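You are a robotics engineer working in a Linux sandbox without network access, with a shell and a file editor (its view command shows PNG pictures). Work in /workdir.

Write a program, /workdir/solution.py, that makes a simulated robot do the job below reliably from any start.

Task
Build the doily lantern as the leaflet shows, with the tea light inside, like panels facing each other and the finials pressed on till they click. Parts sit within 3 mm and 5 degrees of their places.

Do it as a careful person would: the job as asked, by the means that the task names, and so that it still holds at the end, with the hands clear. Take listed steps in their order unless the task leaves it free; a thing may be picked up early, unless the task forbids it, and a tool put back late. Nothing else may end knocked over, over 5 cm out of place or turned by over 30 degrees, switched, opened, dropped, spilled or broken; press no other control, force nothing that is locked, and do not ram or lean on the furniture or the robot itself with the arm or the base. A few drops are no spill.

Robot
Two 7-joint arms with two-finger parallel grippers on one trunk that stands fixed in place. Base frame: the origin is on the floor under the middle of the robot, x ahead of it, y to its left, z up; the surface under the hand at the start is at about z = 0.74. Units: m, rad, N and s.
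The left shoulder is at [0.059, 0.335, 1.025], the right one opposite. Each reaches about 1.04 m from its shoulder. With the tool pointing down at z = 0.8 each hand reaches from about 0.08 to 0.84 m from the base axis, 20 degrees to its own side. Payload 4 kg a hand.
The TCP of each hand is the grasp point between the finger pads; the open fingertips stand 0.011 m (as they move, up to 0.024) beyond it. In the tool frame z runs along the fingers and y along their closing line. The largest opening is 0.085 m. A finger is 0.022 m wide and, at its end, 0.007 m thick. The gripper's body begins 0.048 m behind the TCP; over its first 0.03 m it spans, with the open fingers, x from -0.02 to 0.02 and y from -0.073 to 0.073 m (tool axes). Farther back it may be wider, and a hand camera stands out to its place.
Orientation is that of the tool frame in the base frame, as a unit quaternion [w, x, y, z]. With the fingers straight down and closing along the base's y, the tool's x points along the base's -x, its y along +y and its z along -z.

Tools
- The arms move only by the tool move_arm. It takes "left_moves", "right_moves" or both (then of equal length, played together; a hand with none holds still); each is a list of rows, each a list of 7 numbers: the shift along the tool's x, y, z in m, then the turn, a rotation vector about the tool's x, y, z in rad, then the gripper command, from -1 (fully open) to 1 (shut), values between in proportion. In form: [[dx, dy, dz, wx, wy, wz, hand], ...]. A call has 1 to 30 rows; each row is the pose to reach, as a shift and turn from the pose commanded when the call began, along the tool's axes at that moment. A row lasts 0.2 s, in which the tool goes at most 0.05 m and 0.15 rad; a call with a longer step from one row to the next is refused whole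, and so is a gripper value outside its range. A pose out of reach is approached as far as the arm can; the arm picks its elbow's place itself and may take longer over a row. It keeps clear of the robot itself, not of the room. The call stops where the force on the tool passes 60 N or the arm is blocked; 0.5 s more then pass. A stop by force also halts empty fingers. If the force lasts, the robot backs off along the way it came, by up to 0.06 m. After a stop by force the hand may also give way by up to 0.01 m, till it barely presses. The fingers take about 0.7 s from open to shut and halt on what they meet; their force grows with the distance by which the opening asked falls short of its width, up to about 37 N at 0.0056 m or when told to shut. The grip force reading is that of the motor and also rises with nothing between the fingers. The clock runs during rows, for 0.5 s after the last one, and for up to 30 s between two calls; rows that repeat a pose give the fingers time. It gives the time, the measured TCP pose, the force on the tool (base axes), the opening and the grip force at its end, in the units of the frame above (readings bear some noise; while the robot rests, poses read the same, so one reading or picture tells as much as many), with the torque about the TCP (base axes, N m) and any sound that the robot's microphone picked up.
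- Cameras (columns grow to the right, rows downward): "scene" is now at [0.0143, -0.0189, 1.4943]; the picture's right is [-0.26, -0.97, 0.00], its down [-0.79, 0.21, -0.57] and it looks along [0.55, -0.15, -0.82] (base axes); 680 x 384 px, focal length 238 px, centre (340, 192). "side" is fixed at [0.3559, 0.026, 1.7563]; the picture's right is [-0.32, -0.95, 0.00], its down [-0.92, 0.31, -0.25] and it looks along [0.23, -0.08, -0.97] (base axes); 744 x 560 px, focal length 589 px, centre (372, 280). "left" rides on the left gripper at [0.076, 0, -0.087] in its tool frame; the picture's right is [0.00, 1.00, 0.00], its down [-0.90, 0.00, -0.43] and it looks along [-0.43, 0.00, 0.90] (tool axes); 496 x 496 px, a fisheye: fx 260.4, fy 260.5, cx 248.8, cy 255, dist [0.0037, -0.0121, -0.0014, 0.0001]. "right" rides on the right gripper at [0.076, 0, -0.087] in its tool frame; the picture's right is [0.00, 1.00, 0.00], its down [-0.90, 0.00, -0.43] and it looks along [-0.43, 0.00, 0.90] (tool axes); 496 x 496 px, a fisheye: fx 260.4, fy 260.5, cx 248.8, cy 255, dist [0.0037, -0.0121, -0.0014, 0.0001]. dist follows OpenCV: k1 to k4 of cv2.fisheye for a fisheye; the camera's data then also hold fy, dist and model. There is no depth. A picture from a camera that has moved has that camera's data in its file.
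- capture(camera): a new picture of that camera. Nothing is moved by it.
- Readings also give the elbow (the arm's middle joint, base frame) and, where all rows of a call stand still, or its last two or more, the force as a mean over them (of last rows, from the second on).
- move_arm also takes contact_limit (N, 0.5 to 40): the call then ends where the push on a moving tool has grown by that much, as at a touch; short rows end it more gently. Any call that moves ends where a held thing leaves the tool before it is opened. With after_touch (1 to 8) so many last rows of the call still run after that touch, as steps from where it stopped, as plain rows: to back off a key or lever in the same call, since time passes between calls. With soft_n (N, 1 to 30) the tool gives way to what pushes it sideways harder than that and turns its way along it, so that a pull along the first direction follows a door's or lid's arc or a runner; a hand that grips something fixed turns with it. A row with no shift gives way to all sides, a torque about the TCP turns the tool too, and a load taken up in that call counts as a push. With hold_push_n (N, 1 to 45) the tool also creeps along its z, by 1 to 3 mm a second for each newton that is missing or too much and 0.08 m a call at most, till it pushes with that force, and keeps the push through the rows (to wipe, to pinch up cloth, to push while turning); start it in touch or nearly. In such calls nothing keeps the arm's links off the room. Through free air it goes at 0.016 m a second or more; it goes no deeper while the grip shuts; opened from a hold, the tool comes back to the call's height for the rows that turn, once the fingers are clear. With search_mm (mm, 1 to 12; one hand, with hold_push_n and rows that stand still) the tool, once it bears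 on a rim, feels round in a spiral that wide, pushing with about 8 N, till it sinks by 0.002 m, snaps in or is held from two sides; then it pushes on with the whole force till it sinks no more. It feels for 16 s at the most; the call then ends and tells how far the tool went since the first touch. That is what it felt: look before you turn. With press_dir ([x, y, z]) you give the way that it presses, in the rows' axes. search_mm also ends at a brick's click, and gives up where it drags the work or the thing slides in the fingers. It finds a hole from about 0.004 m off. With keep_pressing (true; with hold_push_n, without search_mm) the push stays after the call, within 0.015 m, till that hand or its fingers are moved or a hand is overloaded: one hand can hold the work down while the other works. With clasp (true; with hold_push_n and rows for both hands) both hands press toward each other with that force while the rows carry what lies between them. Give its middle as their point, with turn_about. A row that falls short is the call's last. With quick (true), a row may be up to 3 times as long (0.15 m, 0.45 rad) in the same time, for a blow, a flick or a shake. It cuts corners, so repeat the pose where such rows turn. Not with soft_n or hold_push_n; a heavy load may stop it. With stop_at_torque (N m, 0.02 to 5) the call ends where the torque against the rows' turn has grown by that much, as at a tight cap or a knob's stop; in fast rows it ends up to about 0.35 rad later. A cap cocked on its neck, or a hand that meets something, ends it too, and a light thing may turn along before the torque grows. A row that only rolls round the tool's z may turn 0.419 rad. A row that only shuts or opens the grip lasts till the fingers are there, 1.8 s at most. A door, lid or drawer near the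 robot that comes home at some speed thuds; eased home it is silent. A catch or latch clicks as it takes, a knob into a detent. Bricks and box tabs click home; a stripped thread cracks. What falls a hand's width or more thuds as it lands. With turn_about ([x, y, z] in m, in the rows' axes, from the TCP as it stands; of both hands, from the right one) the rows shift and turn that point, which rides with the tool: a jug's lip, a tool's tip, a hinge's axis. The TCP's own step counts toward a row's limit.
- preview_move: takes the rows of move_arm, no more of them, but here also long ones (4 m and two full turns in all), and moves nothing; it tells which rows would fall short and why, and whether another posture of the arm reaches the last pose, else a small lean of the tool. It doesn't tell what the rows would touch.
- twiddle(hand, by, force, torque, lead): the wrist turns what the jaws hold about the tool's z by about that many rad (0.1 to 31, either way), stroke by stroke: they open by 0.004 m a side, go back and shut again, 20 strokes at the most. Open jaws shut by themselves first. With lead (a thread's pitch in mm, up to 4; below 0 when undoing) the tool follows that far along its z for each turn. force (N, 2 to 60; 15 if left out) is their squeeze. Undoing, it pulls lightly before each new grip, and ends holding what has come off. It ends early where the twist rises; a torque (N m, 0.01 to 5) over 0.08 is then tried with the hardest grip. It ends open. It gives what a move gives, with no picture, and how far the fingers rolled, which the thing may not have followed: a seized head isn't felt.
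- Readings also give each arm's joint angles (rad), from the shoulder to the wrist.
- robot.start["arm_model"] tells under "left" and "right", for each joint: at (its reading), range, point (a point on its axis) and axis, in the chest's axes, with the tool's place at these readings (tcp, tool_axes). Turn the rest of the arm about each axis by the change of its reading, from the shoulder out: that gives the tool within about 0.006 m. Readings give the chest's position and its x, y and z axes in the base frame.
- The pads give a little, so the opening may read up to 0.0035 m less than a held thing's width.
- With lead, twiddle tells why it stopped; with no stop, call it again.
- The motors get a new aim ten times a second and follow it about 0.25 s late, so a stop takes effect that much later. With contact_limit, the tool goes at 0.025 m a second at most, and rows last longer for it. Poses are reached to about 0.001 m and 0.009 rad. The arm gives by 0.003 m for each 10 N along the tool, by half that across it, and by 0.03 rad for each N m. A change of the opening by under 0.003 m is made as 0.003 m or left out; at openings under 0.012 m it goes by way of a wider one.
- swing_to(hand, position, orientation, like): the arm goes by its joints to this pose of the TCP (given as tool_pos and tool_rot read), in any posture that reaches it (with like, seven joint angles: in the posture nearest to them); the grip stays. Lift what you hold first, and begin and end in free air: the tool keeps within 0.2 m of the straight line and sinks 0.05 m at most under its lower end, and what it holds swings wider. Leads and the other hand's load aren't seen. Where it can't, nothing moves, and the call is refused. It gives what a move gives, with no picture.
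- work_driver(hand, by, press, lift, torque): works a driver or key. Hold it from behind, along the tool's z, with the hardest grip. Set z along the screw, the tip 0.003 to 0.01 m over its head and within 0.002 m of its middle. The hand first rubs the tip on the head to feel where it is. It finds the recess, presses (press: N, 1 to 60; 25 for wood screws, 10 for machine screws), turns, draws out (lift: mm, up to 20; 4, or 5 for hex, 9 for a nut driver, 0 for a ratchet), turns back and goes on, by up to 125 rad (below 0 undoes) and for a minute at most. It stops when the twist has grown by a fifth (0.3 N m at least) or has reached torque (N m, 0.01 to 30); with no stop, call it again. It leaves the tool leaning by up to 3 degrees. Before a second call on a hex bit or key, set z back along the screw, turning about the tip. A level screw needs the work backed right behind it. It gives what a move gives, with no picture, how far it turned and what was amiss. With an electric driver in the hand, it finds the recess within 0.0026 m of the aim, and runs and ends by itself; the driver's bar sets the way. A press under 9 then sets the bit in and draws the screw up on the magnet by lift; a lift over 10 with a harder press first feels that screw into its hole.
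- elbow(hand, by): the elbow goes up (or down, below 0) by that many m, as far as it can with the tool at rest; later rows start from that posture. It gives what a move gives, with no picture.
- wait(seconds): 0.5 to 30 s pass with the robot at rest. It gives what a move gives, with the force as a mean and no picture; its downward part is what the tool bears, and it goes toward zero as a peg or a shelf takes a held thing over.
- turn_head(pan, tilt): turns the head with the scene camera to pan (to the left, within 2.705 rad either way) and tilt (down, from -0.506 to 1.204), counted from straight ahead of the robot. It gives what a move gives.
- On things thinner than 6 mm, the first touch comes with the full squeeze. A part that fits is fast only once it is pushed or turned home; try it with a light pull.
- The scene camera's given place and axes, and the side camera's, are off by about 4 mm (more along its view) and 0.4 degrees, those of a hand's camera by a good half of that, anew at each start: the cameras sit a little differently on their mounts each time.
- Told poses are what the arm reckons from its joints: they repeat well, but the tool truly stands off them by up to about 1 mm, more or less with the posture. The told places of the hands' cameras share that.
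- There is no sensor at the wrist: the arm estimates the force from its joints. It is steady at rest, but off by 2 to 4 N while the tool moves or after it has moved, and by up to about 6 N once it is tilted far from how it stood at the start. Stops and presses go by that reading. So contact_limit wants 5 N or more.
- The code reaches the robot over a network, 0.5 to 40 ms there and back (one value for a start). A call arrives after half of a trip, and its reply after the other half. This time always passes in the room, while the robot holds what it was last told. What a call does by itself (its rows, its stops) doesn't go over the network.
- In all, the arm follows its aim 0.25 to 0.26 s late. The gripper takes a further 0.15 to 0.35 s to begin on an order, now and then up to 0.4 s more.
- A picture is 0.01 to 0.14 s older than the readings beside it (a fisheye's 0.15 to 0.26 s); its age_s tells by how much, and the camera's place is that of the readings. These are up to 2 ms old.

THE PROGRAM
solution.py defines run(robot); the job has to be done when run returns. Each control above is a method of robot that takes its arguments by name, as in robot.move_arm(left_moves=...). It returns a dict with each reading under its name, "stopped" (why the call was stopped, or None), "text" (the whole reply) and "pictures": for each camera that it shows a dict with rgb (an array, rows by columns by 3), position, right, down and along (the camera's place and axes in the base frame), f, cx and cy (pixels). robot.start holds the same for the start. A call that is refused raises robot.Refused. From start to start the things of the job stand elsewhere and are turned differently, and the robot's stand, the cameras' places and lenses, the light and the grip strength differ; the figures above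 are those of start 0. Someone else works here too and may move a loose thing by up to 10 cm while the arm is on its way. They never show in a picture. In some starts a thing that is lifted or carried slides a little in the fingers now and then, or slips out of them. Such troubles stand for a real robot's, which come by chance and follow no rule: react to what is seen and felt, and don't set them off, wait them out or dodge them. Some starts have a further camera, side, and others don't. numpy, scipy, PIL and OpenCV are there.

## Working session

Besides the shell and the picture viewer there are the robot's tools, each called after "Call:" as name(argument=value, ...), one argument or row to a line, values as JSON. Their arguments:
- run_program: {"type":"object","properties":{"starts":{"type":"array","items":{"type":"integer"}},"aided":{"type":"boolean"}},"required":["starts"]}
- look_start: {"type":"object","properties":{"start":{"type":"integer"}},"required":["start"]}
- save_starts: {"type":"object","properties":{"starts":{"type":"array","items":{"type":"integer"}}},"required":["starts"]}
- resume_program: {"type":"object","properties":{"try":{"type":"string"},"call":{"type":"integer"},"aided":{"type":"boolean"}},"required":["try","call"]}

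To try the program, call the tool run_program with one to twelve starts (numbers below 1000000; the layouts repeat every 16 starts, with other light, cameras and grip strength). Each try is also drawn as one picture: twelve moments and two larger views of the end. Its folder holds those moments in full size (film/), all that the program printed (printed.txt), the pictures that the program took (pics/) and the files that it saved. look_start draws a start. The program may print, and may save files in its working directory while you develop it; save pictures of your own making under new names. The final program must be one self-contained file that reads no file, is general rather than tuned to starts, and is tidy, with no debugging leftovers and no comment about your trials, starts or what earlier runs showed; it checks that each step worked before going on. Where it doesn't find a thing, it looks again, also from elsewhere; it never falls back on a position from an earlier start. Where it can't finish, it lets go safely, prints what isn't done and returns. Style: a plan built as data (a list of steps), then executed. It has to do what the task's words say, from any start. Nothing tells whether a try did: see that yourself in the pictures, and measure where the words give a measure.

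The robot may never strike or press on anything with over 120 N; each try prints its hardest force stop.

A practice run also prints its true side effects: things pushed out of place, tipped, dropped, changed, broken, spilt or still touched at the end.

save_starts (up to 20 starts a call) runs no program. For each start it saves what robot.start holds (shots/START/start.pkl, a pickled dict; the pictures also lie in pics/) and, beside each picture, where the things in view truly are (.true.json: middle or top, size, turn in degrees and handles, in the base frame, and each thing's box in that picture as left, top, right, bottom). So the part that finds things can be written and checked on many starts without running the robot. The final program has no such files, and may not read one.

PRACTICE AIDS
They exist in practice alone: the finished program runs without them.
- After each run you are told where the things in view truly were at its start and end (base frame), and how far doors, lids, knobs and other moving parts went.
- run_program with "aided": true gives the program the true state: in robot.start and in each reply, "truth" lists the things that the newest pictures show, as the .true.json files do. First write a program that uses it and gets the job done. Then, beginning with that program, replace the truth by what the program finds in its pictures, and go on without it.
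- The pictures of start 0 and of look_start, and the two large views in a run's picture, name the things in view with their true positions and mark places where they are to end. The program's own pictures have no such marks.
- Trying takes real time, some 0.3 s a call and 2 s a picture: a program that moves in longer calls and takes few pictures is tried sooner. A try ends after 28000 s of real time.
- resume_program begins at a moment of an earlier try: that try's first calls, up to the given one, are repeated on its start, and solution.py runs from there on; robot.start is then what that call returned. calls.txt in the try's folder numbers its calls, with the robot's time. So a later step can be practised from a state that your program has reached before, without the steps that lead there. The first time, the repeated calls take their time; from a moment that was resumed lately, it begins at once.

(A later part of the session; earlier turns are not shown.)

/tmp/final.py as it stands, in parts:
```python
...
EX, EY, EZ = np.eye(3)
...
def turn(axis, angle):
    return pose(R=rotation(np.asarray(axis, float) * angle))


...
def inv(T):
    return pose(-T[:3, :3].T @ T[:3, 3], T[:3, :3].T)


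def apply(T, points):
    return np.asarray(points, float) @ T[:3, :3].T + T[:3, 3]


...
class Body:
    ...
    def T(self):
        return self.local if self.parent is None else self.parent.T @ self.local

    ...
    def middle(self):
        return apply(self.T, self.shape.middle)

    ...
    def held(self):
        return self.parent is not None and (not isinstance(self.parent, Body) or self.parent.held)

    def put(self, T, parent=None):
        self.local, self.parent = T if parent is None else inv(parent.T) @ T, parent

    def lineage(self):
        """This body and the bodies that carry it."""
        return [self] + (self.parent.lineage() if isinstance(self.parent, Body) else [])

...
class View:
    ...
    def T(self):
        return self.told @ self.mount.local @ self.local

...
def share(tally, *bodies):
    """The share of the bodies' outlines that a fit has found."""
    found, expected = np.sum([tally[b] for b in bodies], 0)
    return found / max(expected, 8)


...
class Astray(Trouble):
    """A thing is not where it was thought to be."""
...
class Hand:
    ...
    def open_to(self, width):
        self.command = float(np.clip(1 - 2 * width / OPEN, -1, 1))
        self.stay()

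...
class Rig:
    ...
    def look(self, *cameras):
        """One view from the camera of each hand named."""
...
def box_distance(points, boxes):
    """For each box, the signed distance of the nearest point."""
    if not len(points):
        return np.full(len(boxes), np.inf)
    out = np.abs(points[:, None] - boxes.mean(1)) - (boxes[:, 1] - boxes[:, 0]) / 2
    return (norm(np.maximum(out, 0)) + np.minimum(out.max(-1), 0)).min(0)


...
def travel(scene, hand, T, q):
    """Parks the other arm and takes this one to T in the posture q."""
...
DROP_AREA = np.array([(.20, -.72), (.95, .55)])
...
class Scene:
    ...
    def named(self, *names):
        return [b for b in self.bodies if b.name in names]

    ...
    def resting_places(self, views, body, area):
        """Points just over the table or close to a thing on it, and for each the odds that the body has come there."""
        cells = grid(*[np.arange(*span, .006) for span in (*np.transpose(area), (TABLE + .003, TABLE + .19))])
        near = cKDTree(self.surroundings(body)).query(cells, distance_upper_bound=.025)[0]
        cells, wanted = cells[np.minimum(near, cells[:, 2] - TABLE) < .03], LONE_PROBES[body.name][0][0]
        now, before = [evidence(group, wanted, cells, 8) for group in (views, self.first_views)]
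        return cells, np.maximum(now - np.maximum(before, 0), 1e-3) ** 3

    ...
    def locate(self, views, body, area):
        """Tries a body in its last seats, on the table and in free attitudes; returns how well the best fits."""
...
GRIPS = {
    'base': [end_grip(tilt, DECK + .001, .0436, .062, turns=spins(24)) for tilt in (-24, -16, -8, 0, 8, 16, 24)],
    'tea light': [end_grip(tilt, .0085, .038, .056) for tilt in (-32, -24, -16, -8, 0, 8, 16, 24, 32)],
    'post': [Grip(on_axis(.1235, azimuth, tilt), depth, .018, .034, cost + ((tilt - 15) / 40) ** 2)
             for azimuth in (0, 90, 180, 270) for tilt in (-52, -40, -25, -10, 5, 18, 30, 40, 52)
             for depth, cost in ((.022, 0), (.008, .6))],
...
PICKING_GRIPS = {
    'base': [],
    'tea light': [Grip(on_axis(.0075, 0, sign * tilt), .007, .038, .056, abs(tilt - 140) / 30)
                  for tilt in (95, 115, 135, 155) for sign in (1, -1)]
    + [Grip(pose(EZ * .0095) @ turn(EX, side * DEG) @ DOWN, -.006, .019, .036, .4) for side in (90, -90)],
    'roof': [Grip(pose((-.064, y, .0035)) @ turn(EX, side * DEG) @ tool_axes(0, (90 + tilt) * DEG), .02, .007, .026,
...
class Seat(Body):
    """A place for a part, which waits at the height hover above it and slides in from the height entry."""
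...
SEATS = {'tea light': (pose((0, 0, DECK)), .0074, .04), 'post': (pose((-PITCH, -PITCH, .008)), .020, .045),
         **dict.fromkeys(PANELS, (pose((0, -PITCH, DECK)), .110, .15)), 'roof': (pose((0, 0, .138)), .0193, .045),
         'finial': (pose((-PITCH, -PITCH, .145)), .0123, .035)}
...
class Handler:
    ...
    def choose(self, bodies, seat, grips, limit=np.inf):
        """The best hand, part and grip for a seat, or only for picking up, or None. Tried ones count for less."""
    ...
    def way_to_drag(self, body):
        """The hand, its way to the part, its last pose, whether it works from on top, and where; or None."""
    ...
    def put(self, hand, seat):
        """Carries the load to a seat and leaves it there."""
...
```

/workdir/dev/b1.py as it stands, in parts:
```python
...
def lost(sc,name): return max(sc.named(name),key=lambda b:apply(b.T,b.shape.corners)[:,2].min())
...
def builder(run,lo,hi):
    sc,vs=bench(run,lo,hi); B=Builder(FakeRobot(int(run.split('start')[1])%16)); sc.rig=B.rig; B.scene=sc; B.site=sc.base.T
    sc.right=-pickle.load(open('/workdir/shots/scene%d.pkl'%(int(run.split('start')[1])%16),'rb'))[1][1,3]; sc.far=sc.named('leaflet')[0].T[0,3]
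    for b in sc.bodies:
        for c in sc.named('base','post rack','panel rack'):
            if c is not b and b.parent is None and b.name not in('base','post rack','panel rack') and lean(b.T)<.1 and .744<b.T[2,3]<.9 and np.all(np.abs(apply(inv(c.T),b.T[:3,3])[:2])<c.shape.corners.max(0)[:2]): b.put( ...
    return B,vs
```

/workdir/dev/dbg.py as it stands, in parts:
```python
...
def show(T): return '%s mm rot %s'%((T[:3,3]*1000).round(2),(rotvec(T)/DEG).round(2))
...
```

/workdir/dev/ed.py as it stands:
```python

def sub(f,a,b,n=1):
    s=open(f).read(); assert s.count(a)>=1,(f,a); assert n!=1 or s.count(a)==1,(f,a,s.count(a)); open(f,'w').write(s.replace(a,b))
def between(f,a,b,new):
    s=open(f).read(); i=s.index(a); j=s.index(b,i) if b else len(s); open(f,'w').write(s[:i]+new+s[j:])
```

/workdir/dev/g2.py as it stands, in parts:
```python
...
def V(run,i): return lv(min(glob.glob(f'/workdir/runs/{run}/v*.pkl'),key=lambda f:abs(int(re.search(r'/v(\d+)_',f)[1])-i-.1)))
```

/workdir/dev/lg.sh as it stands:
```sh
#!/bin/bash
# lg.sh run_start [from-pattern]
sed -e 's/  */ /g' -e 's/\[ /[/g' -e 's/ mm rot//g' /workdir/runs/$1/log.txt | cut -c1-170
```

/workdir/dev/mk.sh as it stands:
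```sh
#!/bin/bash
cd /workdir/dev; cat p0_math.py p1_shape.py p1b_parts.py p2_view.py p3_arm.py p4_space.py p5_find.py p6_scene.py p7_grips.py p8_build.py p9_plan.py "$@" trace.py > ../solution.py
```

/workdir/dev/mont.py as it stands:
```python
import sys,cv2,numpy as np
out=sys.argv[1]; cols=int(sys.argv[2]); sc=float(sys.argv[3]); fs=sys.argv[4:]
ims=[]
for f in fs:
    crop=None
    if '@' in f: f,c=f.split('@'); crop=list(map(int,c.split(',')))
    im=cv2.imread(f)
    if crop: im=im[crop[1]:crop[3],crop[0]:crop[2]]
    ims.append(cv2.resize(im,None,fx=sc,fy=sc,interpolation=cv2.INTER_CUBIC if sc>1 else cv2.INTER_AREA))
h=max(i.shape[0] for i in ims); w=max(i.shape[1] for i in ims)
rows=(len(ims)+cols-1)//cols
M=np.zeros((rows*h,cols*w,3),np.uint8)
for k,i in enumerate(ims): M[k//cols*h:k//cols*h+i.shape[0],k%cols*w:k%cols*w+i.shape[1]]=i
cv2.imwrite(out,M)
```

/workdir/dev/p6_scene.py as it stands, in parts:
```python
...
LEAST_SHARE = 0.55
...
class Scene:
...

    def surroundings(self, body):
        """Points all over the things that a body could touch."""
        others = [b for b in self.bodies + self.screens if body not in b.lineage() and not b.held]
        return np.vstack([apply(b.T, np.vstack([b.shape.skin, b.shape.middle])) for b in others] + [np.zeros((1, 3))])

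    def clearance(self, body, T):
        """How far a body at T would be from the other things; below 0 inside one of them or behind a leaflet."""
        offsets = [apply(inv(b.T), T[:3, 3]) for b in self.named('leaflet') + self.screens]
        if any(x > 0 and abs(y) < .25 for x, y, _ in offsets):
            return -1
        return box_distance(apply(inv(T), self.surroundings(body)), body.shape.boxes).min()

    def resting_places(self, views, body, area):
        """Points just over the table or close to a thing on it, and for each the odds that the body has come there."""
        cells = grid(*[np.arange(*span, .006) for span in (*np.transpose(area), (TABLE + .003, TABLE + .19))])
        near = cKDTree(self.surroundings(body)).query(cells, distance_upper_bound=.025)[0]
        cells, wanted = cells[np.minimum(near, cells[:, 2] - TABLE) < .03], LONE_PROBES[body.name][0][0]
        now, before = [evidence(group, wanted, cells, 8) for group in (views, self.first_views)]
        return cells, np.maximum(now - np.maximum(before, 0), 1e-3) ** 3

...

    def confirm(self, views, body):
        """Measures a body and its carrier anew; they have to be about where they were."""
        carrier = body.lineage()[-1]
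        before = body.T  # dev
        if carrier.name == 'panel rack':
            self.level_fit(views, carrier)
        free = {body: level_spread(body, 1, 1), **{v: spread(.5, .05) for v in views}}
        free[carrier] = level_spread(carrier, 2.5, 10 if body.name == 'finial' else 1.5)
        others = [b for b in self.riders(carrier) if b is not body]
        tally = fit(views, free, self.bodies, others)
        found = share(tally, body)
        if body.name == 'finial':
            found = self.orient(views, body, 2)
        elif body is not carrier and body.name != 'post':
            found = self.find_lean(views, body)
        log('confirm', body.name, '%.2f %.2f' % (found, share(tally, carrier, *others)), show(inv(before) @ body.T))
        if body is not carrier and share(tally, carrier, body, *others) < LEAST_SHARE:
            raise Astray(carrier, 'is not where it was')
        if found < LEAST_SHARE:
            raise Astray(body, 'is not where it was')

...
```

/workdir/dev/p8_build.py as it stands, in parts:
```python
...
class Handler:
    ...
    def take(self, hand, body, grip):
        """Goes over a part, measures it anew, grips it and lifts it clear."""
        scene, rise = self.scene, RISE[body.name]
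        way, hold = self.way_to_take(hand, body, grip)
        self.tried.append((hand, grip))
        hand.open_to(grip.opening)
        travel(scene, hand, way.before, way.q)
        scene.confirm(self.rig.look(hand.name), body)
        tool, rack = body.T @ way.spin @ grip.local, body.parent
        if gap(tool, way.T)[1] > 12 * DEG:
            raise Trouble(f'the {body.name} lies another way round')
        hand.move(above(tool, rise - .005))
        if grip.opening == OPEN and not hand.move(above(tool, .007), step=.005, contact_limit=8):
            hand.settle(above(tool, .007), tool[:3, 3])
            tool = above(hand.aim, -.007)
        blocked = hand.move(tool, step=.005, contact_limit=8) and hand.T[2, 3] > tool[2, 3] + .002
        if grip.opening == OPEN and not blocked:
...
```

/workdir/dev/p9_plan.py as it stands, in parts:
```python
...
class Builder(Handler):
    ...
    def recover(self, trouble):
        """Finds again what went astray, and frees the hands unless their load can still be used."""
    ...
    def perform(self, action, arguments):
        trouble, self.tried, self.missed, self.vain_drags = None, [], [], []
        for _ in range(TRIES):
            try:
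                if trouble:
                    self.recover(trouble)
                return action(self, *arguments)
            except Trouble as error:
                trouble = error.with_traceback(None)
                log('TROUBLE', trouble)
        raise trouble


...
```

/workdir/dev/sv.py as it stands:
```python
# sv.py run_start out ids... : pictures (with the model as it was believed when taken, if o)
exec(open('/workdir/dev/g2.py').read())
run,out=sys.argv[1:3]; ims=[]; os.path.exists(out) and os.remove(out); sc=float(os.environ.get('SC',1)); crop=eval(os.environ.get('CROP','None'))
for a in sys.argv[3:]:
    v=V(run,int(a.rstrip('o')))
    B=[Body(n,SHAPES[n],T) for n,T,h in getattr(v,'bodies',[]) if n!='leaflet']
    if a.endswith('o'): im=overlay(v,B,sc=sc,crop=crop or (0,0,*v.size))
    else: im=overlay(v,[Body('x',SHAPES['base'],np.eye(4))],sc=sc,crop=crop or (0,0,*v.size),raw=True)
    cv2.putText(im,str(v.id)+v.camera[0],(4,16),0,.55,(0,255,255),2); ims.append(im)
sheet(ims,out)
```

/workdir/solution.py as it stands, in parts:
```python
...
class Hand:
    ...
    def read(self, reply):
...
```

View /tmp/a.png

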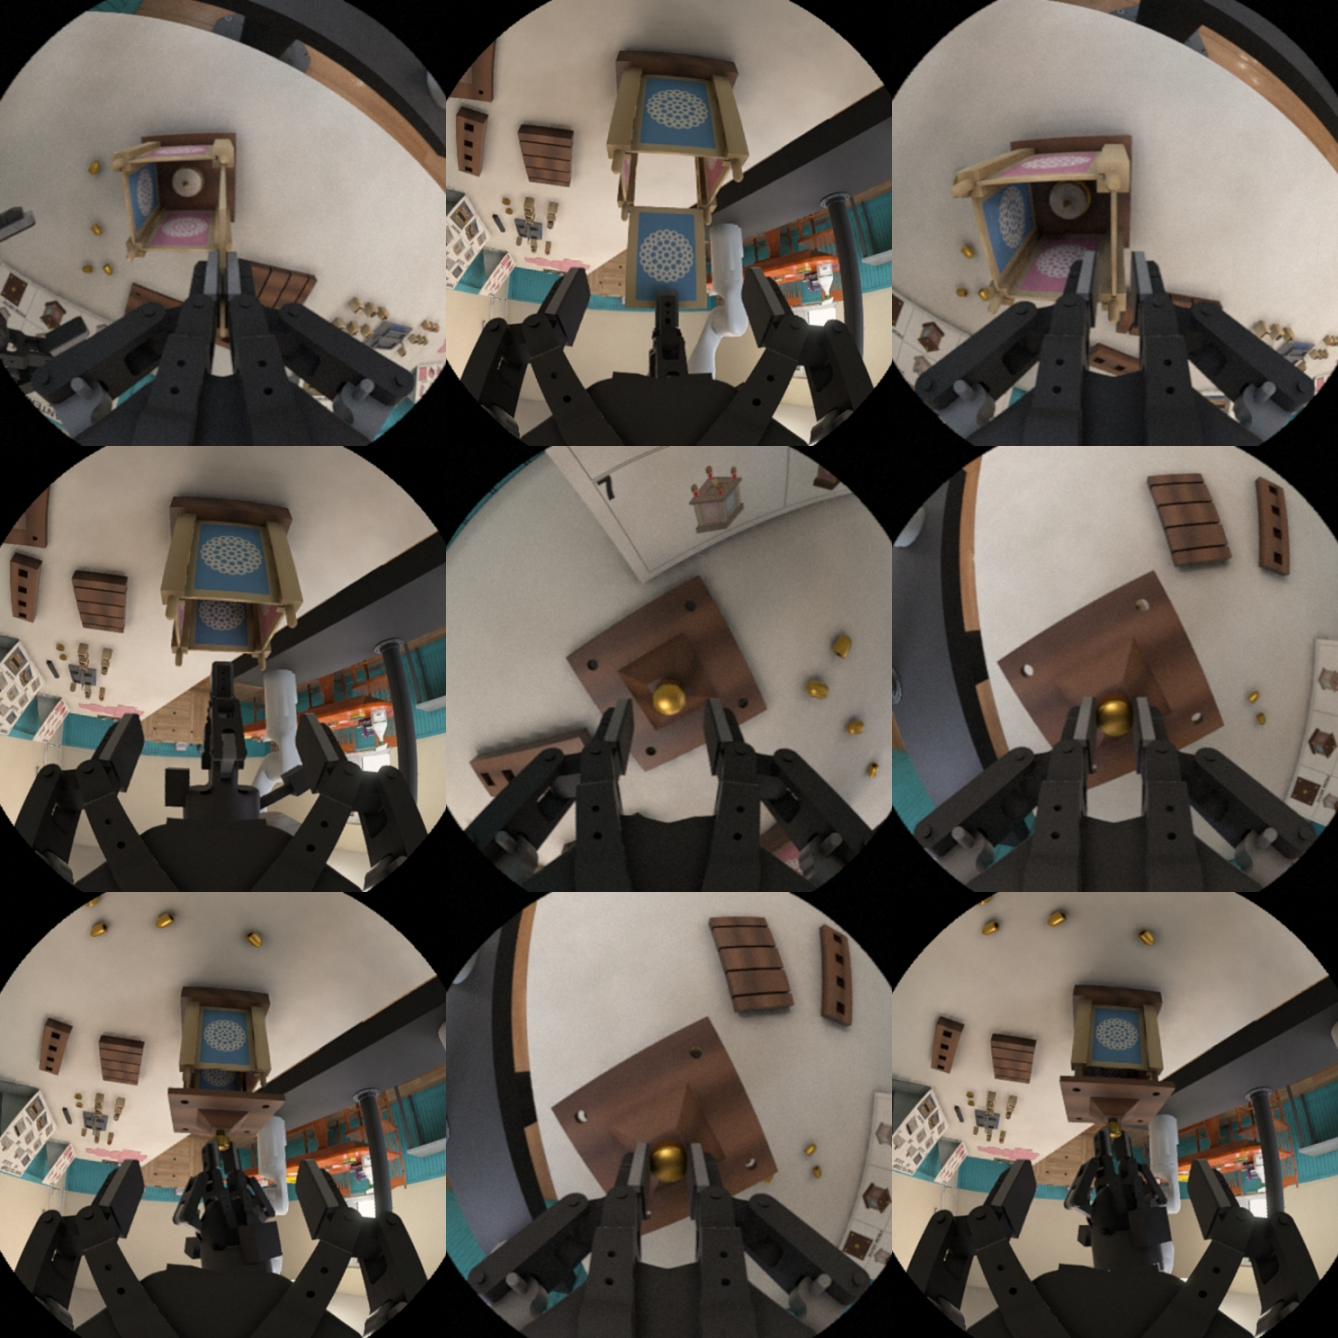

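```bash
cd /workdir/dev; export OMP_NUM_THREADS=1; cat e11.py; python - <<'E'
exec(open('ed.py').read())
sub('p9_plan.py',"""                if trouble:
                    self.recover(trouble)
""","""                if trouble:
                    print(f'Trying again, because {trouble}.')
                    self.recover(trouble)
""")
E
./mk.sh e11.py drop.py; grep -c INJECT ../solution.py
```

```text
DROPS = {'tea light': .9, 'post': .7, 'pink panel': 1, 'blue panel': .7, 'roof': 1.3, 'finial': .8, 'base': .3}
ODDS = .8
SALT = 12
FLIP = ('roof',)
2
```

Call:
run_program(
  starts=[8,15,2,9],
)

```text
start 8: the program ran to its end; ended at 1823 s after 521 calls; force stops 0; side effects: none; picture: runs/031_start8/film.png
truly, at the start (base frame, m): lantern base middle [0.591, -0.032, 0.757], turned -87.0 degrees; lantern post middle [0.736, 0.203, 0.819], turned 106.0 degrees; lantern post middle [0.75, 0.157, 0.819], turned 106.0 degrees; lantern post middle [0.763, 0.111, 0.819], turned 16.0 degrees; lantern post middle [0.776, 0.065, 0.819], turned -74.0 degrees; tea light middle [0.735, -0.034, 0.758], turned 8.0 degrees; doily panel middle [0.569, 0.248, 0.799], turned 11.0 degrees; doily panel middle [0.584, 0.173, 0.799], turned 11.0 degrees; doily panel middle [0.577, 0.21, 0.799], turned 11.0 degrees; doily panel middle [0.592, 0.136, 0.799], turned 11.0 degrees; lantern roof middle [0.648, -0.334, 0.764], turned -2.0 degrees; brass finial middle [0.412, -0.037, 0.748], turned 86.0 degrees; brass finial middle [0.479, -0.203, 0.748], turned -65.0 degrees; brass finial middle [0.467, -0.06, 0.748], turned 134.0 degrees; brass finial middle [0.686, -0.113, 0.748], turned -111.0 degrees; panel rack middle [0.58, 0.195, 0.749], turned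 -79.0 degrees
truly, at the end (base frame, m): lantern base middle [0.591, -0.032, 0.757], turned -87.0 degrees; lantern post middle [0.809, -0.002, 0.751], turned -90.0 degrees; lantern post middle [0.75, 0.157, 0.819], turned 106.0 degrees; lantern post middle [0.763, 0.111, 0.819], turned 16.0 degrees; lantern post middle [0.783, 0.067, 0.82], turned -74.0 degrees; tea light middle [0.591, -0.032, 0.786], turned 54.0 degrees; doily panel middle [0.569, 0.248, 0.799], turned 11.0 degrees; doily panel middle [0.584, 0.173, 0.799], turned 11.0 degrees; doily panel middle [0.577, 0.21, 0.799], turned 11.0 degrees; doily panel middle [0.592, 0.136, 0.799], turned 11.0 degrees; lantern roof middle [0.648, -0.334, 0.764], turned -2.0 degrees; brass finial middle [0.412, -0.037, 0.748], turned 86.0 degrees; brass finial middle [0.479, -0.203, 0.748], turned -65.0 degrees; brass finial middle [0.467, -0.06, 0.748], turned 134.0 degrees; brass finial middle [0.648, -0.165, 0.748], turned -13.0 degrees; letter l block middle [0.51, 0.405, 0.756], turned -97.0 degrees
Trying again, because the finial slipped out of the fingers.
Trying again, because the tea light slipped out of the fingers.
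Trying again, because the post slipped out of the fingers.
Trying again, because the post was not found again.
Trying again, because the post was not found again.
Trying again, because the post was not found again.
Trying again, because the post was not found again.
Trying again, because the post was not found again.
Trying again, because the post was not found again.
Trying again, because the post was not found again.
Trying again, because the post was not found again.
Trying again, because the post was not found again.
Trying again, because the post was not found again.
FAILED stand a post in its socket: the post was not found again

start 15: the program ran to its end; ended at 1541 s after 807 calls; force stops 0; side effects: none; picture: runs/031_start15/film.png
truly, at the start (base frame, m): lantern base middle [0.601, -0.001, 0.757], turned 19.0 degrees; lantern post middle [0.742, 0.26, 0.819], turned 122.0 degrees; lantern post middle [0.767, 0.219, 0.819], turned 122.0 degrees; lantern post middle [0.793, 0.179, 0.819], turned 32.0 degrees; lantern post middle [0.818, 0.138, 0.819], turned -58.0 degrees; tea light middle [0.409, -0.158, 0.758], turned -161.0 degrees; doily panel middle [0.521, 0.319, 0.799], turned 32.0 degrees; doily panel middle [0.562, 0.254, 0.799], turned 32.0 degrees; doily panel middle [0.541, 0.287, 0.799], turned 32.0 degrees; doily panel middle [0.582, 0.222, 0.799], turned 32.0 degrees; lantern roof middle [0.703, -0.279, 0.764], turned -99.0 degrees; brass finial middle [0.567, -0.2, 0.748], turned 7.0 degrees; brass finial middle [0.518, -0.287, 0.748], turned -64.0 degrees; brass finial middle [0.733, -0.085, 0.748], turned -178.0 degrees; brass finial middle [0.492, -0.03, 0.748], turned -89.0 degrees; panel rack middle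 [0.55, 0.273, 0.749], turned -58.0 degrees
truly, at the end (base frame, m): lantern base middle [0.485, -0.029, 0.757], turned 90.0 degrees; lantern post middle [0.531, -0.076, 0.822], turned 90.0 degrees; lantern post middle [0.532, 0.016, 0.822], turned 180.0 degrees; lantern post middle [0.439, -0.075, 0.822], turned 0.0 degrees; lantern post middle [0.44, 0.017, 0.822], turned -90.0 degrees; tea light middle [0.485, -0.03, 0.786], turned 90.0 degrees; doily panel middle [0.531, -0.029, 0.822], turned 90.0 degrees; doily panel middle [0.486, 0.017, 0.822], turned 179.0 degrees; doily panel middle [0.439, -0.029, 0.822], turned 90.0 degrees; doily panel middle [0.485, -0.075, 0.822], turned 0.0 degrees; lantern roof middle [0.485, -0.029, 0.902], turned -90.0 degrees; brass finial middle [0.439, 0.017, 0.897], turned 147.0 degrees; brass finial middle [0.531, -0.076, 0.897], turned -88.0 degrees; brass finial middle [0.532, 0.016, 0.897], turned 67.0 degrees; brass finial middle [0.439, -0.075, 0.897], turned -2.0 degrees; letter l block middle [0.56, 0.455, 0.756], turned -97.0 degrees
Trying again, because the finial slipped out of the fingers.
Trying again, because the tea light slipped out of the fingers.
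Trying again, because the post slipped out of the fingers.
Trying again, because the pink panel slipped out of the fingers.
Trying again, because the blue panel slipped out of the fingers.
Trying again, because the roof slipped out of the fingers.

start 2: the program ran to its end; ended at 1487 s after 745 calls; force stops 0; side effects: none; picture: runs/031_start2/film.png
truly, at the start (base frame, m): lantern base middle [0.452, -0.011, 0.757], turned -66.0 degrees; lantern post middle [0.766, 0.269, 0.819], turned 76.0 degrees; lantern post middle [0.755, 0.222, 0.819], turned 76.0 degrees; lantern post middle [0.744, 0.176, 0.819], turned -14.0 degrees; lantern post middle [0.733, 0.129, 0.819], turned -104.0 degrees; tea light middle [0.635, -0.244, 0.758], turned 26.0 degrees; doily panel middle [0.579, 0.246, 0.799], turned 8.0 degrees; doily panel middle [0.589, 0.17, 0.799], turned 8.0 degrees; doily panel middle [0.584, 0.208, 0.799], turned 8.0 degrees; doily panel middle [0.594, 0.133, 0.799], turned 8.0 degrees; lantern roof middle [0.753, 0.014, 0.764], turned -91.0 degrees; brass finial middle [0.698, -0.147, 0.748], turned -87.0 degrees; brass finial middle [0.677, -0.1, 0.748], turned 43.0 degrees; brass finial middle [0.491, -0.162, 0.748], turned 162.0 degrees; brass finial middle [0.6, -0.135, 0.748], turned 59.0 degrees; panel rack middle [0.586, 0.192, 0.749], turned -82.0 degrees
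truly, at the end (base frame, m): lantern base middle [0.452, -0.011, 0.757], turned -66.0 degrees; lantern post middle [0.428, -0.072, 0.822], turned 24.0 degrees; lantern post middle [0.391, 0.012, 0.822], turned -66.0 degrees; lantern post middle [0.476, 0.049, 0.822], turned -156.0 degrees; lantern post middle [0.513, -0.035, 0.822], turned 114.0 degrees; doily panel middle [0.494, 0.007, 0.822], turned 113.0 degrees; doily panel middle [0.434, 0.031, 0.822], turned 23.0 degrees; doily panel middle [0.41, -0.03, 0.822], turned -67.0 degrees; doily panel middle [0.471, -0.053, 0.822], turned 24.0 degrees; lantern roof middle [0.452, -0.011, 0.902], turned 114.0 degrees; brass finial middle [0.428, -0.072, 0.897], turned -67.0 degrees; brass finial middle [0.391, 0.012, 0.897], turned 128.0 degrees; brass finial middle [0.476, 0.049, 0.897], turned 64.0 degrees; brass finial middle [0.513, -0.035, 0.897], turned 7.0 degrees; letter l block middle [0.56, 0.405, 0.756], turned -97.0 degrees; letter o block middle [0.56, 0.46, 0.756], turned -84.0 degrees
Trying again, because the post slipped out of the fingers.
Trying again, because the pink panel slipped out of the fingers.
Trying again, because the blue panel slipped out of the fingers.
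Trying again, because the roof slipped out of the fingers.
Trying again, because the finial is not where it was.

start 9: the program ran to its end; ended at 2604 s after 1155 calls; force stops 0; side effects: none; picture: runs/031_start9/film.png
truly, at the start (base frame, m): lantern base middle [0.468, -0.173, 0.757], turned 4.0 degrees; lantern post middle [0.787, 0.211, 0.819], turned 57.0 degrees; lantern post middle [0.76, 0.171, 0.819], turned 57.0 degrees; lantern post middle [0.734, 0.131, 0.819], turned -33.0 degrees; lantern post middle [0.708, 0.09, 0.819], turned -123.0 degrees; tea light middle [0.775, 0.02, 0.758], turned -171.0 degrees; doily panel middle [0.601, 0.1, 0.799], turned -17.0 degrees; doily panel middle [0.58, 0.027, 0.799], turned -17.0 degrees; doily panel middle [0.591, 0.063, 0.799], turned -17.0 degrees; doily panel middle [0.569, -0.009, 0.799], turned -17.0 degrees; lantern roof middle [0.603, -0.416, 0.764], turned 160.0 degrees; brass finial middle [0.67, -0.204, 0.748], turned 16.0 degrees; brass finial middle [0.699, -0.11, 0.748], turned 12.0 degrees; brass finial middle [0.716, -0.209, 0.748], turned 4.0 degrees; brass finial middle [0.684, -0.022, 0.748], turned -47.0 degrees; letter a block middle [0.56, 0.465, 0.756], turned 2.0 degrees
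truly, at the end (base frame, m): lantern base middle [0.464, -0.149, 0.757], turned 25.0 degrees; lantern post middle [0.402, -0.127, 0.822], turned -65.0 degrees; lantern post middle [0.441, -0.21, 0.822], turned 25.0 degrees; lantern post middle [0.486, -0.087, 0.822], turned -155.0 degrees; lantern post middle [0.525, -0.171, 0.822], turned 115.0 degrees; tea light middle [0.464, -0.149, 0.786], turned 79.0 degrees; doily panel middle [0.422, -0.168, 0.822], turned -65.0 degrees; doily panel middle [0.444, -0.107, 0.822], turned -155.0 degrees; doily panel middle [0.505, -0.129, 0.822], turned -65.0 degrees; doily panel middle [0.483, -0.19, 0.822], turned -155.0 degrees; lantern roof middle [0.464, -0.148, 0.902], turned 25.0 degrees; brass finial middle [0.525, -0.171, 0.897], turned 84.0 degrees; brass finial middle [0.402, -0.127, 0.897], turned 100.0 degrees; brass finial middle [0.486, -0.087, 0.897], turned -109.0 degrees; brass finial middle [0.441, -0.21, 0.897], turned -61.0 degrees; letter l block middle [0.56, 0.355, 0.756], turned -97.0 degrees
Trying again, because the tea light slipped out of the fingers.
Trying again, because the post slipped out of the fingers.
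Trying again, because the pink panel slipped out of the fingers.
Trying again, because the blue panel slipped out of the fingers.
Trying again, because the roof slipped out of the fingers.
Trying again, because the roof is not where it was.
Trying again, because the roof is not where it was.
Trying again, because the roof is not where it was.
Trying again, because the roof is not where it was.
Trying again, because the roof is not where it was.
Trying again, because the roof is not where it was.
Trying again, because the roof is not where it was.
Trying again, because the roof is not where it was.
Trying again, because the finial slipped out of the fingers.
Trying again, because the finial slipped out of the fingers.
Trying again, because the finial slipped out of the fingers.
```

```bash
cd /workdir; cp dev/bak7/final_solution.py solution.py; dev/lg.sh 031_start8 | sed -n '/INJECT drop post/,$p' | grep -v review | cut -c1-130 | head -22; dev/lg.sh 031_start9 | grep -v " match " | sed -n '/INJECT drop roof/,$p' | grep -v -e review -e settle | cut -c1-130 | head -22
```

```text
[121 41s] INJECT drop post [0.711 0.044 1.046]
[122 41s] TROUBLE the post slipped out of the fingers
[135 42s] match 0.13 -0.49 0.08 post rack [735.55 203.58 745.08] [0.66 0.56 106.78]
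[135 43s] match 0.12 -0.37 0.08 base [639.01 -75.69 748.03] [-0.6 -0.31 92.67]
[135 44s] match 0.68 0.44 -0.04 None [733.92 5.42 745.81] [109.68 -1.78 134.29]
[135 44s] match 0.51 0.43 -0.04 None [733. 4.45 746.77] [-97.84 27.47 -122.75]
[135 44s] match 0.59 0.42 -0.04 None [733.88 6.49 746.38] [-77.67 55.24 -104.62]
[135 44s] match 0.37 0.34 -0.04 None [871.54 -9.03 796.15] [-9.42 -113.77 -2.02]
[135 44s] match 0.30 0.38 -0.04 None [871.43 -11.27 796.54] [-35.87 -108.05 15.93]
[135 44s] match 0.30 0.49 -0.04 None [870.02 -11.57 797.17] [-61.39 -95.56 35.05]
[135 44s] match 0.65 0.44 0.00 None [734.52 5.93 749. ] [124.5 -5.88 124.51]
[135 44s] match 0.41 0.35 -0.04 None [860.39 -8.22 774.06] [-8.92 -102.81 -2.19]
[135 44s] match 0.39 0.37 -0.04 None [859.53 -13.2 773.56] [-34.56 -96.63 16.43]
[135 44s] match 0.28 0.43 -0.04 None [858.34 -10.96 775.79] [-54.54 -85.5 38.19]
[135 44s] match 0.37 0.35 -0.04 None [712.36 8.9 759.85] [114.79 -7.16 133.62]
[135 44s] match 0.27 0.33 -0.04 None [712.26 6.71 757.98] [-105.39 36.23 -118.81]
[135 44s] match 0.39 0.32 -0.04 None [712.67 5.71 753.54] [-89.1 57.23 -95.88]
[135 44s] match 0.49 0.41 0.00 None [864.66 -7.32 749. ] [-4.68 -89.91 -4.68]
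[135 44s] match 0.26 0.38 -0.04 None [769.83 -11.64 745.7 ] [-24.24 -41.06 -55.65]
[135 44s] match 0.30 0.40 -0.04 None [770.3 -10.74 745.01] [-30.82 -32.36 -28.74]
[135 45s] match 0.34 0.47 -0.04 None [770.92 -9.67 747.06] [-38. -24.85 0.31]
[135 45s] match 0.22 0.36 -0.04 None [716.64 83.39 852.07] [126.96 -74.01 53.11]
[543 111s] INJECT drop roof [0.536 -0.213 1.015]
[544 111s] TROUBLE the roof slipped out of the fingers
[559 116s] refound roof [0.69 -0.367 0.763] [702.92 -362.58 782.73] [122.26 -85.34 -26.76] 0.84
[563 121s] refound roof [0.69 -0.367 0.763] [702.97 -362.65 782.79] [122.25 -85.49 -26.79] 0.82
[563 121s] choose roof None 3
[563 121s] choose roof ('right', 0) 0.39
[568 121s] confirm roof 0.52 0.52 [-3.89 0.05 -0.04] [-0.02 -0.13 0.19]
[568 121s] TROUBLE the roof is not where it was
[578 126s] refound roof [0.69 -0.368 0.763] [703.19 -363.3 782.97] [122.29 -85.46 -26.73] 0.84
[584 132s] refound roof [0.691 -0.368 0.764] [703.29 -363.09 784.14] [122.34 -85.73 -26.2 ] 0.80
[584 132s] choose roof None 3
[584 132s] choose roof ('right', 1) 0.49
[590 133s] confirm roof 0.51 0.51 [0.91 -0.1 -0.1 ] [-0.02 -0.25 0.36]
[590 133s] TROUBLE the roof is not where it was
[600 138s] refound roof [0.69 -0.367 0.763] [703.39 -362.66 782.79] [122.14 -85.44 -26.85] 0.80
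[606 144s] refound roof [0.691 -0.367 0.764] [703.42 -362.64 783.35] [25.16 -143.36 7.95] 0.82
[606 144s] choose roof None 3
[606 144s] choose roof ('right', 13) 0.76
[612 145s] confirm roof 0.53 0.53 [-1.58 1.25 -1.19] [0.17 0.01 -0.23]
[612 145s] TROUBLE the roof is not where it was
[622 150s] refound roof [0.691 -0.367 0.763] [703.34 -362.76 782.98] [122.31 -85.49 -26.7 ] 0.85
[628 156s] refound roof [0.691 -0.368 0.764] [703.41 -362.82 783.36] [25.36 -143.44 8.02] 0.86
```

```bash
cd /workdir/dev; export OMP_NUM_THREADS=1; ./lg.sh 031_start8 | grep refound | cut -c1-110 | sed -n '5,10p'; ls ../runs/031_start8/*.pkl | sed 's/.*\/v//;s/_.*//' | awk '$1>121 && $1<165' | tr '\n' ' '; SC=.7 python sv.py 031_start8 /tmp/a.png $(ls ../runs/031_start8/*.pkl | sed 's/.*\/v//;s/_.*//' | awk '$1>121 && $1<165 {print $1+0}' | head -4); SC=.7 python sv.py 031_start9 /tmp/b.png 563o 568o 590o 612o; python mont.py /tmp/c.png 1 1 /tmp/a.png /tmp/b.png
```

```text
[135 45s] refound post [0.742 0.035 0.799] [770.92 -9.67 747.06] [-38. -24.85 0.31] 0.37
[141 48s] refound post [0.742 0.035 0.799] [770.92 -9.67 747.06] [-38. -24.85 0.31] 0.00
[161 59s] refound post [0.782 0.507 0.807] [794.17 579.63 794.98] [34.38 -88.14 94.92] 0.16
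[173 63s] refound post [0.742 0.031 0.796] [773.03 -14.38 745.39] [-39.4 -25.95 2.35] 0.33
[193 71s] refound post [0.792 0.48 0.822] [769.45 410.59 839.09] [-104.88 -9.09 -32.42] 0.33
[205 76s] refound post [0.745 0.01 0.81 ] [745.19 5.74 735.07] [-2.91 -1.05 -26.08] 0.32
127 131 135 138 141 143 145 147 150 153 155 158 161 
```

View /tmp/c.png

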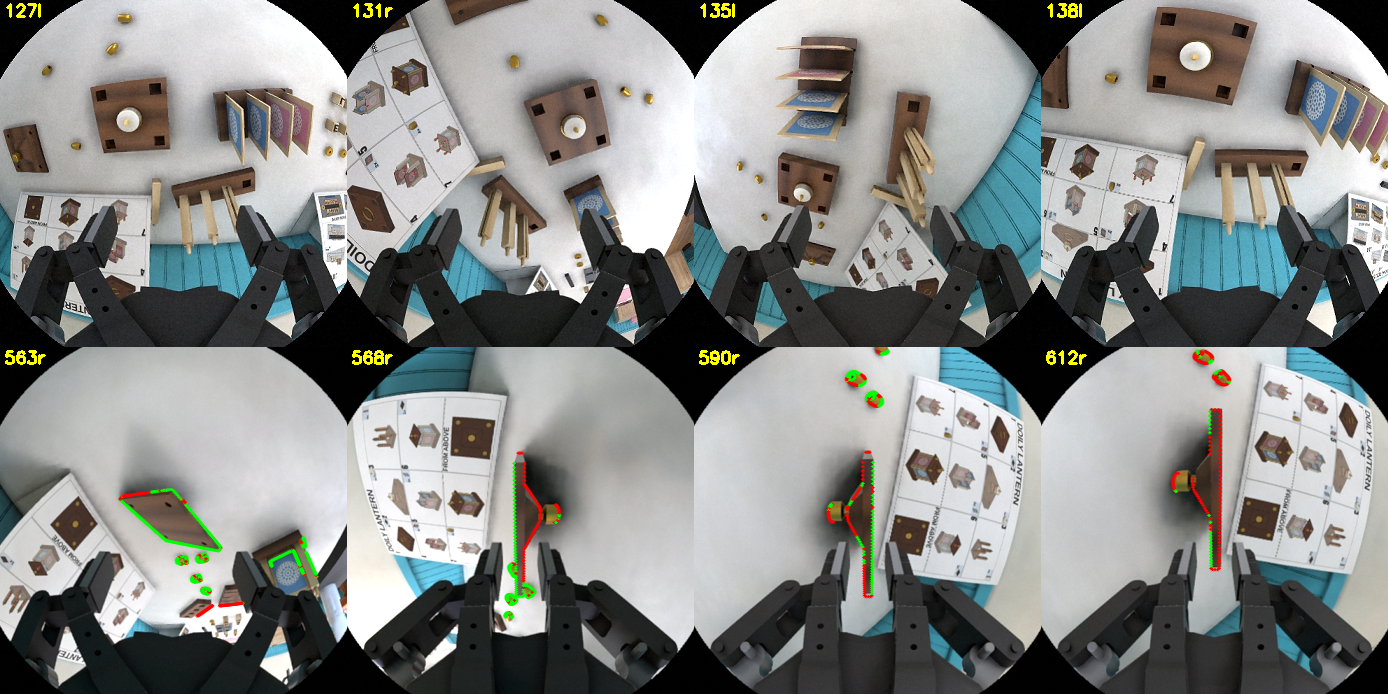

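```bash
cd /workdir; for d in runs/0{19,2[0-9],31}_start*; do n=$(basename $d); [ -f $d/log.txt ] && dev/lg.sh $n | grep " confirm " | sed -E 's/(pink|blue|tea) (panel|light)/\1\2/' | awk -v d=$n '{ if (($5<.6 && $5>.12) || ($6<.6 && $6>.12)) print d,$1,$4,$5,$6}'; done | grep -v 031_start9 | tr '\n' ';'; echo; grep -n "leaflet" dev/p1b_parts.py dev/p5_find.py | cut -c1-190; grep -n "def find_leaflet" -A24 dev/p5_find.py
```

```text
019_start22 [49 tealight 0.18 0.18;022_start11 [141 tealight 0.45 0.45;022_start4 [178 tealight 0.56 0.56;023_start29 [692 finial 0.57 0.59;024_start34 [494 finial 0.54 0.40;024_start34 [631 finial 0.44 0.45;024_start34 [721 finial 0.55 0.57;025_start2 [248 finial 0.53 0.44;025_start9 [184 finial 0.59 0.51;026_start36 [44 tealight 0.28 0.28;027_start12 [531 finial 0.39 0.24;027_start3 [54 finial 0.49 0.48;027_start3 [997 pinkpanel 0.15 0.15;027_start6 [628 finial 0.60 0.57;028_start10 [462 bluepanel 0.57 0.68;028_start10 [491 bluepanel 0.83 0.37;028_start10 [551 bluepanel 0.54 0.97;028_start10 [609 bluepanel 0.15 0.15;028_start10 [633 bluepanel 0.58 0.58;028_start3 [190 tealight 0.57 0.57;028_start3 [216 tealight 0.55 0.55;028_start3 [242 tealight 0.57 0.57;028_start5 [543 roof 0.58 0.58;028_start5 [590 finial 0.39 0.39;031_start2 [550 finial 0.25 0.19;
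dev/p1b_parts.py:50:    'leaflet': Shape(box((-.002, .002), .25, (0, .31), WHITE, edged=False)),
dev/p5_find.py:142:def find_leaflet(views, nearest):
dev/p5_find.py:143:    """The leaflet's pose: that of the leaning plane on which the views agree best about its print."""
142:def find_leaflet(views, nearest):
143-    """The leaflet's pose: that of the leaning plane on which the views agree best about its print."""
144-    feet, ys, heights = np.arange(nearest, nearest + .25, .005), np.arange(-.70, .20, .005), np.arange(.015, .2, .005)
145-    points = grid(feet, ys, heights).reshape(len(feet), len(ys), -1, 3)
146-    points[..., 0] += points[..., 2] * np.tan(LEAFLET_LEAN)
147-    inks = []
148-    for view in views:
149-        ink = cv2.GaussianBlur(view.image[..., 1], (0, 0), 1.2) - cv2.GaussianBlur(view.image[..., 1], (0, 0), 5)
150-        pixels = view.project(points + EZ * TABLE)
151-        open_view = view.inside(pixels, 12) & (view.sample((pixels - 2) / 4, np.isinf(view.nearest) * 1.0) > .5)
152-        inks.append(view.sample(pixels, np.clip(ink, -.08, .08)) * open_view)
153-    agreement = (np.sum(inks, 0) ** 2 - np.sum(np.square(inks), 0)).sum(2)
154-    agreement = ndimage.uniform_filter1d(agreement, int(.38 / .005), axis=1, mode='constant')
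155-    i, j = np.unravel_index(agreement.argmax(), agreement.shape)
156-    return pose((feet[i], ys[j], TABLE)) @ turn(EY, LEAFLET_LEAN)
157-
158-
159-def table_edge(views):
160-    """How far the table goes to the right."""
161-    ys = np.arange(-.45, -.95, -.005)
162-    bare = evidence(views, BARE, grid(np.arange(.36, .74, .02), ys, TABLE)).reshape(-1, len(ys))
163-    return ys[np.argmax(np.cumsum(np.percentile(bare, 70, axis=0) - 0.3))]
164-
165-
166-def groove_turn(views, post, scene):
```

```bash
cd /workdir/dev; export OMP_NUM_THREADS=1; cat > /tmp/e.py <<'E'
exec(open('ed.py').read())
sub('p6_scene.py','''    def confirm(self, views, body):
        """Measures a body and its carrier anew; they have to be about where they were."""''','''    def confirm(self, views, body, least=LEAST_SHARE):
        """Measures a body and its carrier anew; that share of their outlines has to be about where it was."""''')
sub('p6_scene.py',"share(tally, carrier, body, *others) < LEAST_SHARE:","share(tally, carrier, body, *others) < least:")
sub('p6_scene.py',"""        if found < LEAST_SHARE:
            raise Astray(body, 'is not where it was')""","""        if found < least:
            raise Astray(body, 'is not where it was')""")
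sub('p8_build.py',"""        self.tried.append((hand, grip))
        hand.open_to(grip.opening)
        travel(scene, hand, way.before, way.q)
        scene.confirm(self.rig.look(hand.name), body)
""","""        least = LEAST_SHARE - .05 * min(len(self.tried), 4)
        self.tried.append((hand, grip))
        hand.open_to(grip.opening)
        travel(scene, hand, way.before, way.q)
        scene.confirm(self.rig.look(hand.name), body, least)
""")
sub('p6_scene.py','''        """Points all over the things that a body could touch."""
        others = [b for b in self.bodies + self.screens if body not in b.lineage() and not b.held]''','''        """Points all over these of the things that are not part of a body and not held."""
        others = [b for b in things if body not in b.lineage() and not b.held]''')
sub('p6_scene.py',"def surroundings(self, body):","def surroundings(self, body, things):")
sub('p6_scene.py',"""        if any(x > 0 and abs(y) < .25 for x, y, _ in offsets):
            return -1
        return box_distance(apply(inv(T), self.surroundings(body)), body.shape.boxes).min()""","""        if any(x > 0 and abs(y) < .19 for x, y, _ in offsets):
            return -1
        kit = [b for b in self.bodies if b.name != 'leaflet']
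        return box_distance(apply(inv(T), self.surroundings(body, kit)), body.shape.boxes).min()""")
sub('p6_scene.py',"""        near = cKDTree(self.surroundings(body)).query(cells, distance_upper_bound=.025)[0]""","""        near = cKDTree(self.surroundings(body, self.bodies + self.screens)).query(cells, distance_upper_bound=.025)[0]""")
E
python - <<'E'
exec(open('/workdir/dev/g2.py').read())
v=V('031_start8',127); print([(n,T[:3,3].round(3)) for n,T,h in v.bodies if n in('leaflet','post rack')])
E
grep -n "clearance\|surroundings" p*.py | cut -c1-170
```

```text
[('post rack', array([0.756, 0.134, 0.74 ])), ('leaflet', array([ 0.78, -0.18,  0.74]))]
p4_space.py:125:        """The clearance to keep on the way between postures: ample, or nearly as much as they have themselves."""
p6_scene.py:111:    def surroundings(self, body):
p6_scene.py:116:    def clearance(self, body, T):
p6_scene.py:121:        return box_distance(apply(inv(T), self.surroundings(body)), body.shape.boxes).min()
p6_scene.py:126:        near = cKDTree(self.surroundings(body)).query(cells, distance_upper_bound=.025)[0]
p6_scene.py:137:            if self.clearance(body, motion @ start) > -3 * MM:
p6_scene.py:332:            room = 0 if body.parent else self.clearance(body, body.T)
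```

```bash
cd /workdir/dev; export OMP_NUM_THREADS=1; python - <<'E'
s=open('/tmp/e.py').read(); open('/tmp/e.py','w').write(s[:s.index("sub('p6_scene.py','''        \"\"\"Points all over")]+r'''
between('p6_scene.py',"    def surroundings(self, body):","    def resting_places(",
"""    def surroundings(self, body, things):
        \"\"\"Points all over those of the things that a body could touch.\"\"\"
        others = [b for b in things if body not in b.lineage() and not b.held]
        return np.vstack([apply(b.T, np.vstack([b.shape.skin, b.shape.middle])) for b in others] + [np.zeros((1, 3))])

    def clearance(self, body, T, half_width=.25):
        \"\"\"How far a body at T would be from the other parts; below 0 inside one, or behind a leaflet that wide.\"\"\"
        offsets = [apply(inv(b.T) @ T, body.shape.middle) for b in self.named('leaflet') + self.screens]
        if any(x > -.01 and abs(y) < half_width for x, y, _ in offsets):
            return -1
        kit = [b for b in self.bodies if b.name != 'leaflet']
        return box_distance(apply(inv(T), self.surroundings(body, kit)), body.shape.boxes).min()

""")
sub('p6_scene.py',"self.surroundings(body)).query(","self.surroundings(body, self.bodies + self.screens)).query(")
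sub('p6_scene.py',"self.clearance(body, body.T)","self.clearance(body, body.T, .15)")
''')
E
python /tmp/e.py; python final.py /tmp/final.py; cat > /tmp/t.py <<'E'
exec(open('/workdir/dev/b1.py').read())
B,vs=builder('031_start8',127,141); sc=B.scene
body=lost(sc,'post'); body.put(body.T); spot=body.middle[:2]
import io,contextlib
for n in (3,5):
    with contextlib.redirect_stdout(io.StringIO()): f=sc.locate(vs[:n],body,np.clip(spot+.25*np.array([[-1],[1]]),*DROP_AREA))
    print(n,round(f,2),body.middle.round(3),show(body.T))
local,entry,hover=SEATS['post']; seat=Seat('post',turn(EZ,np.pi/2)@local,sc.base,entry,hover)
print(B.choose([body],seat,GRIPS['post']) is not None, B.choose([body],None,PICKING_GRIPS['post']) is not None)
p=B.way_to_drag(body); print(p and (p[0].name,p[1].cost,(p[2]-p[1].T)[:3,3].round(3),p[3]))
E
python /tmp/t.py 2>&1 | tail
```

```text
2409 lines
no docstring: ['perform']
3 0.6 [ 0.806 -0.002  0.75 ] [732.04   4.81 751.7 ] mm rot [123.64  -0.28 121.17]
5 0.56 [ 0.809 -0.002  0.749] [735.22   5.74 749.02] mm rot [124.33  -6.24 124.33]
choose post None inf
choose post ('left', 81) 1.09
False True
('right', np.float64(1.9681185175622802), array([-0.083, -0.034,  0.   ]), True)
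```

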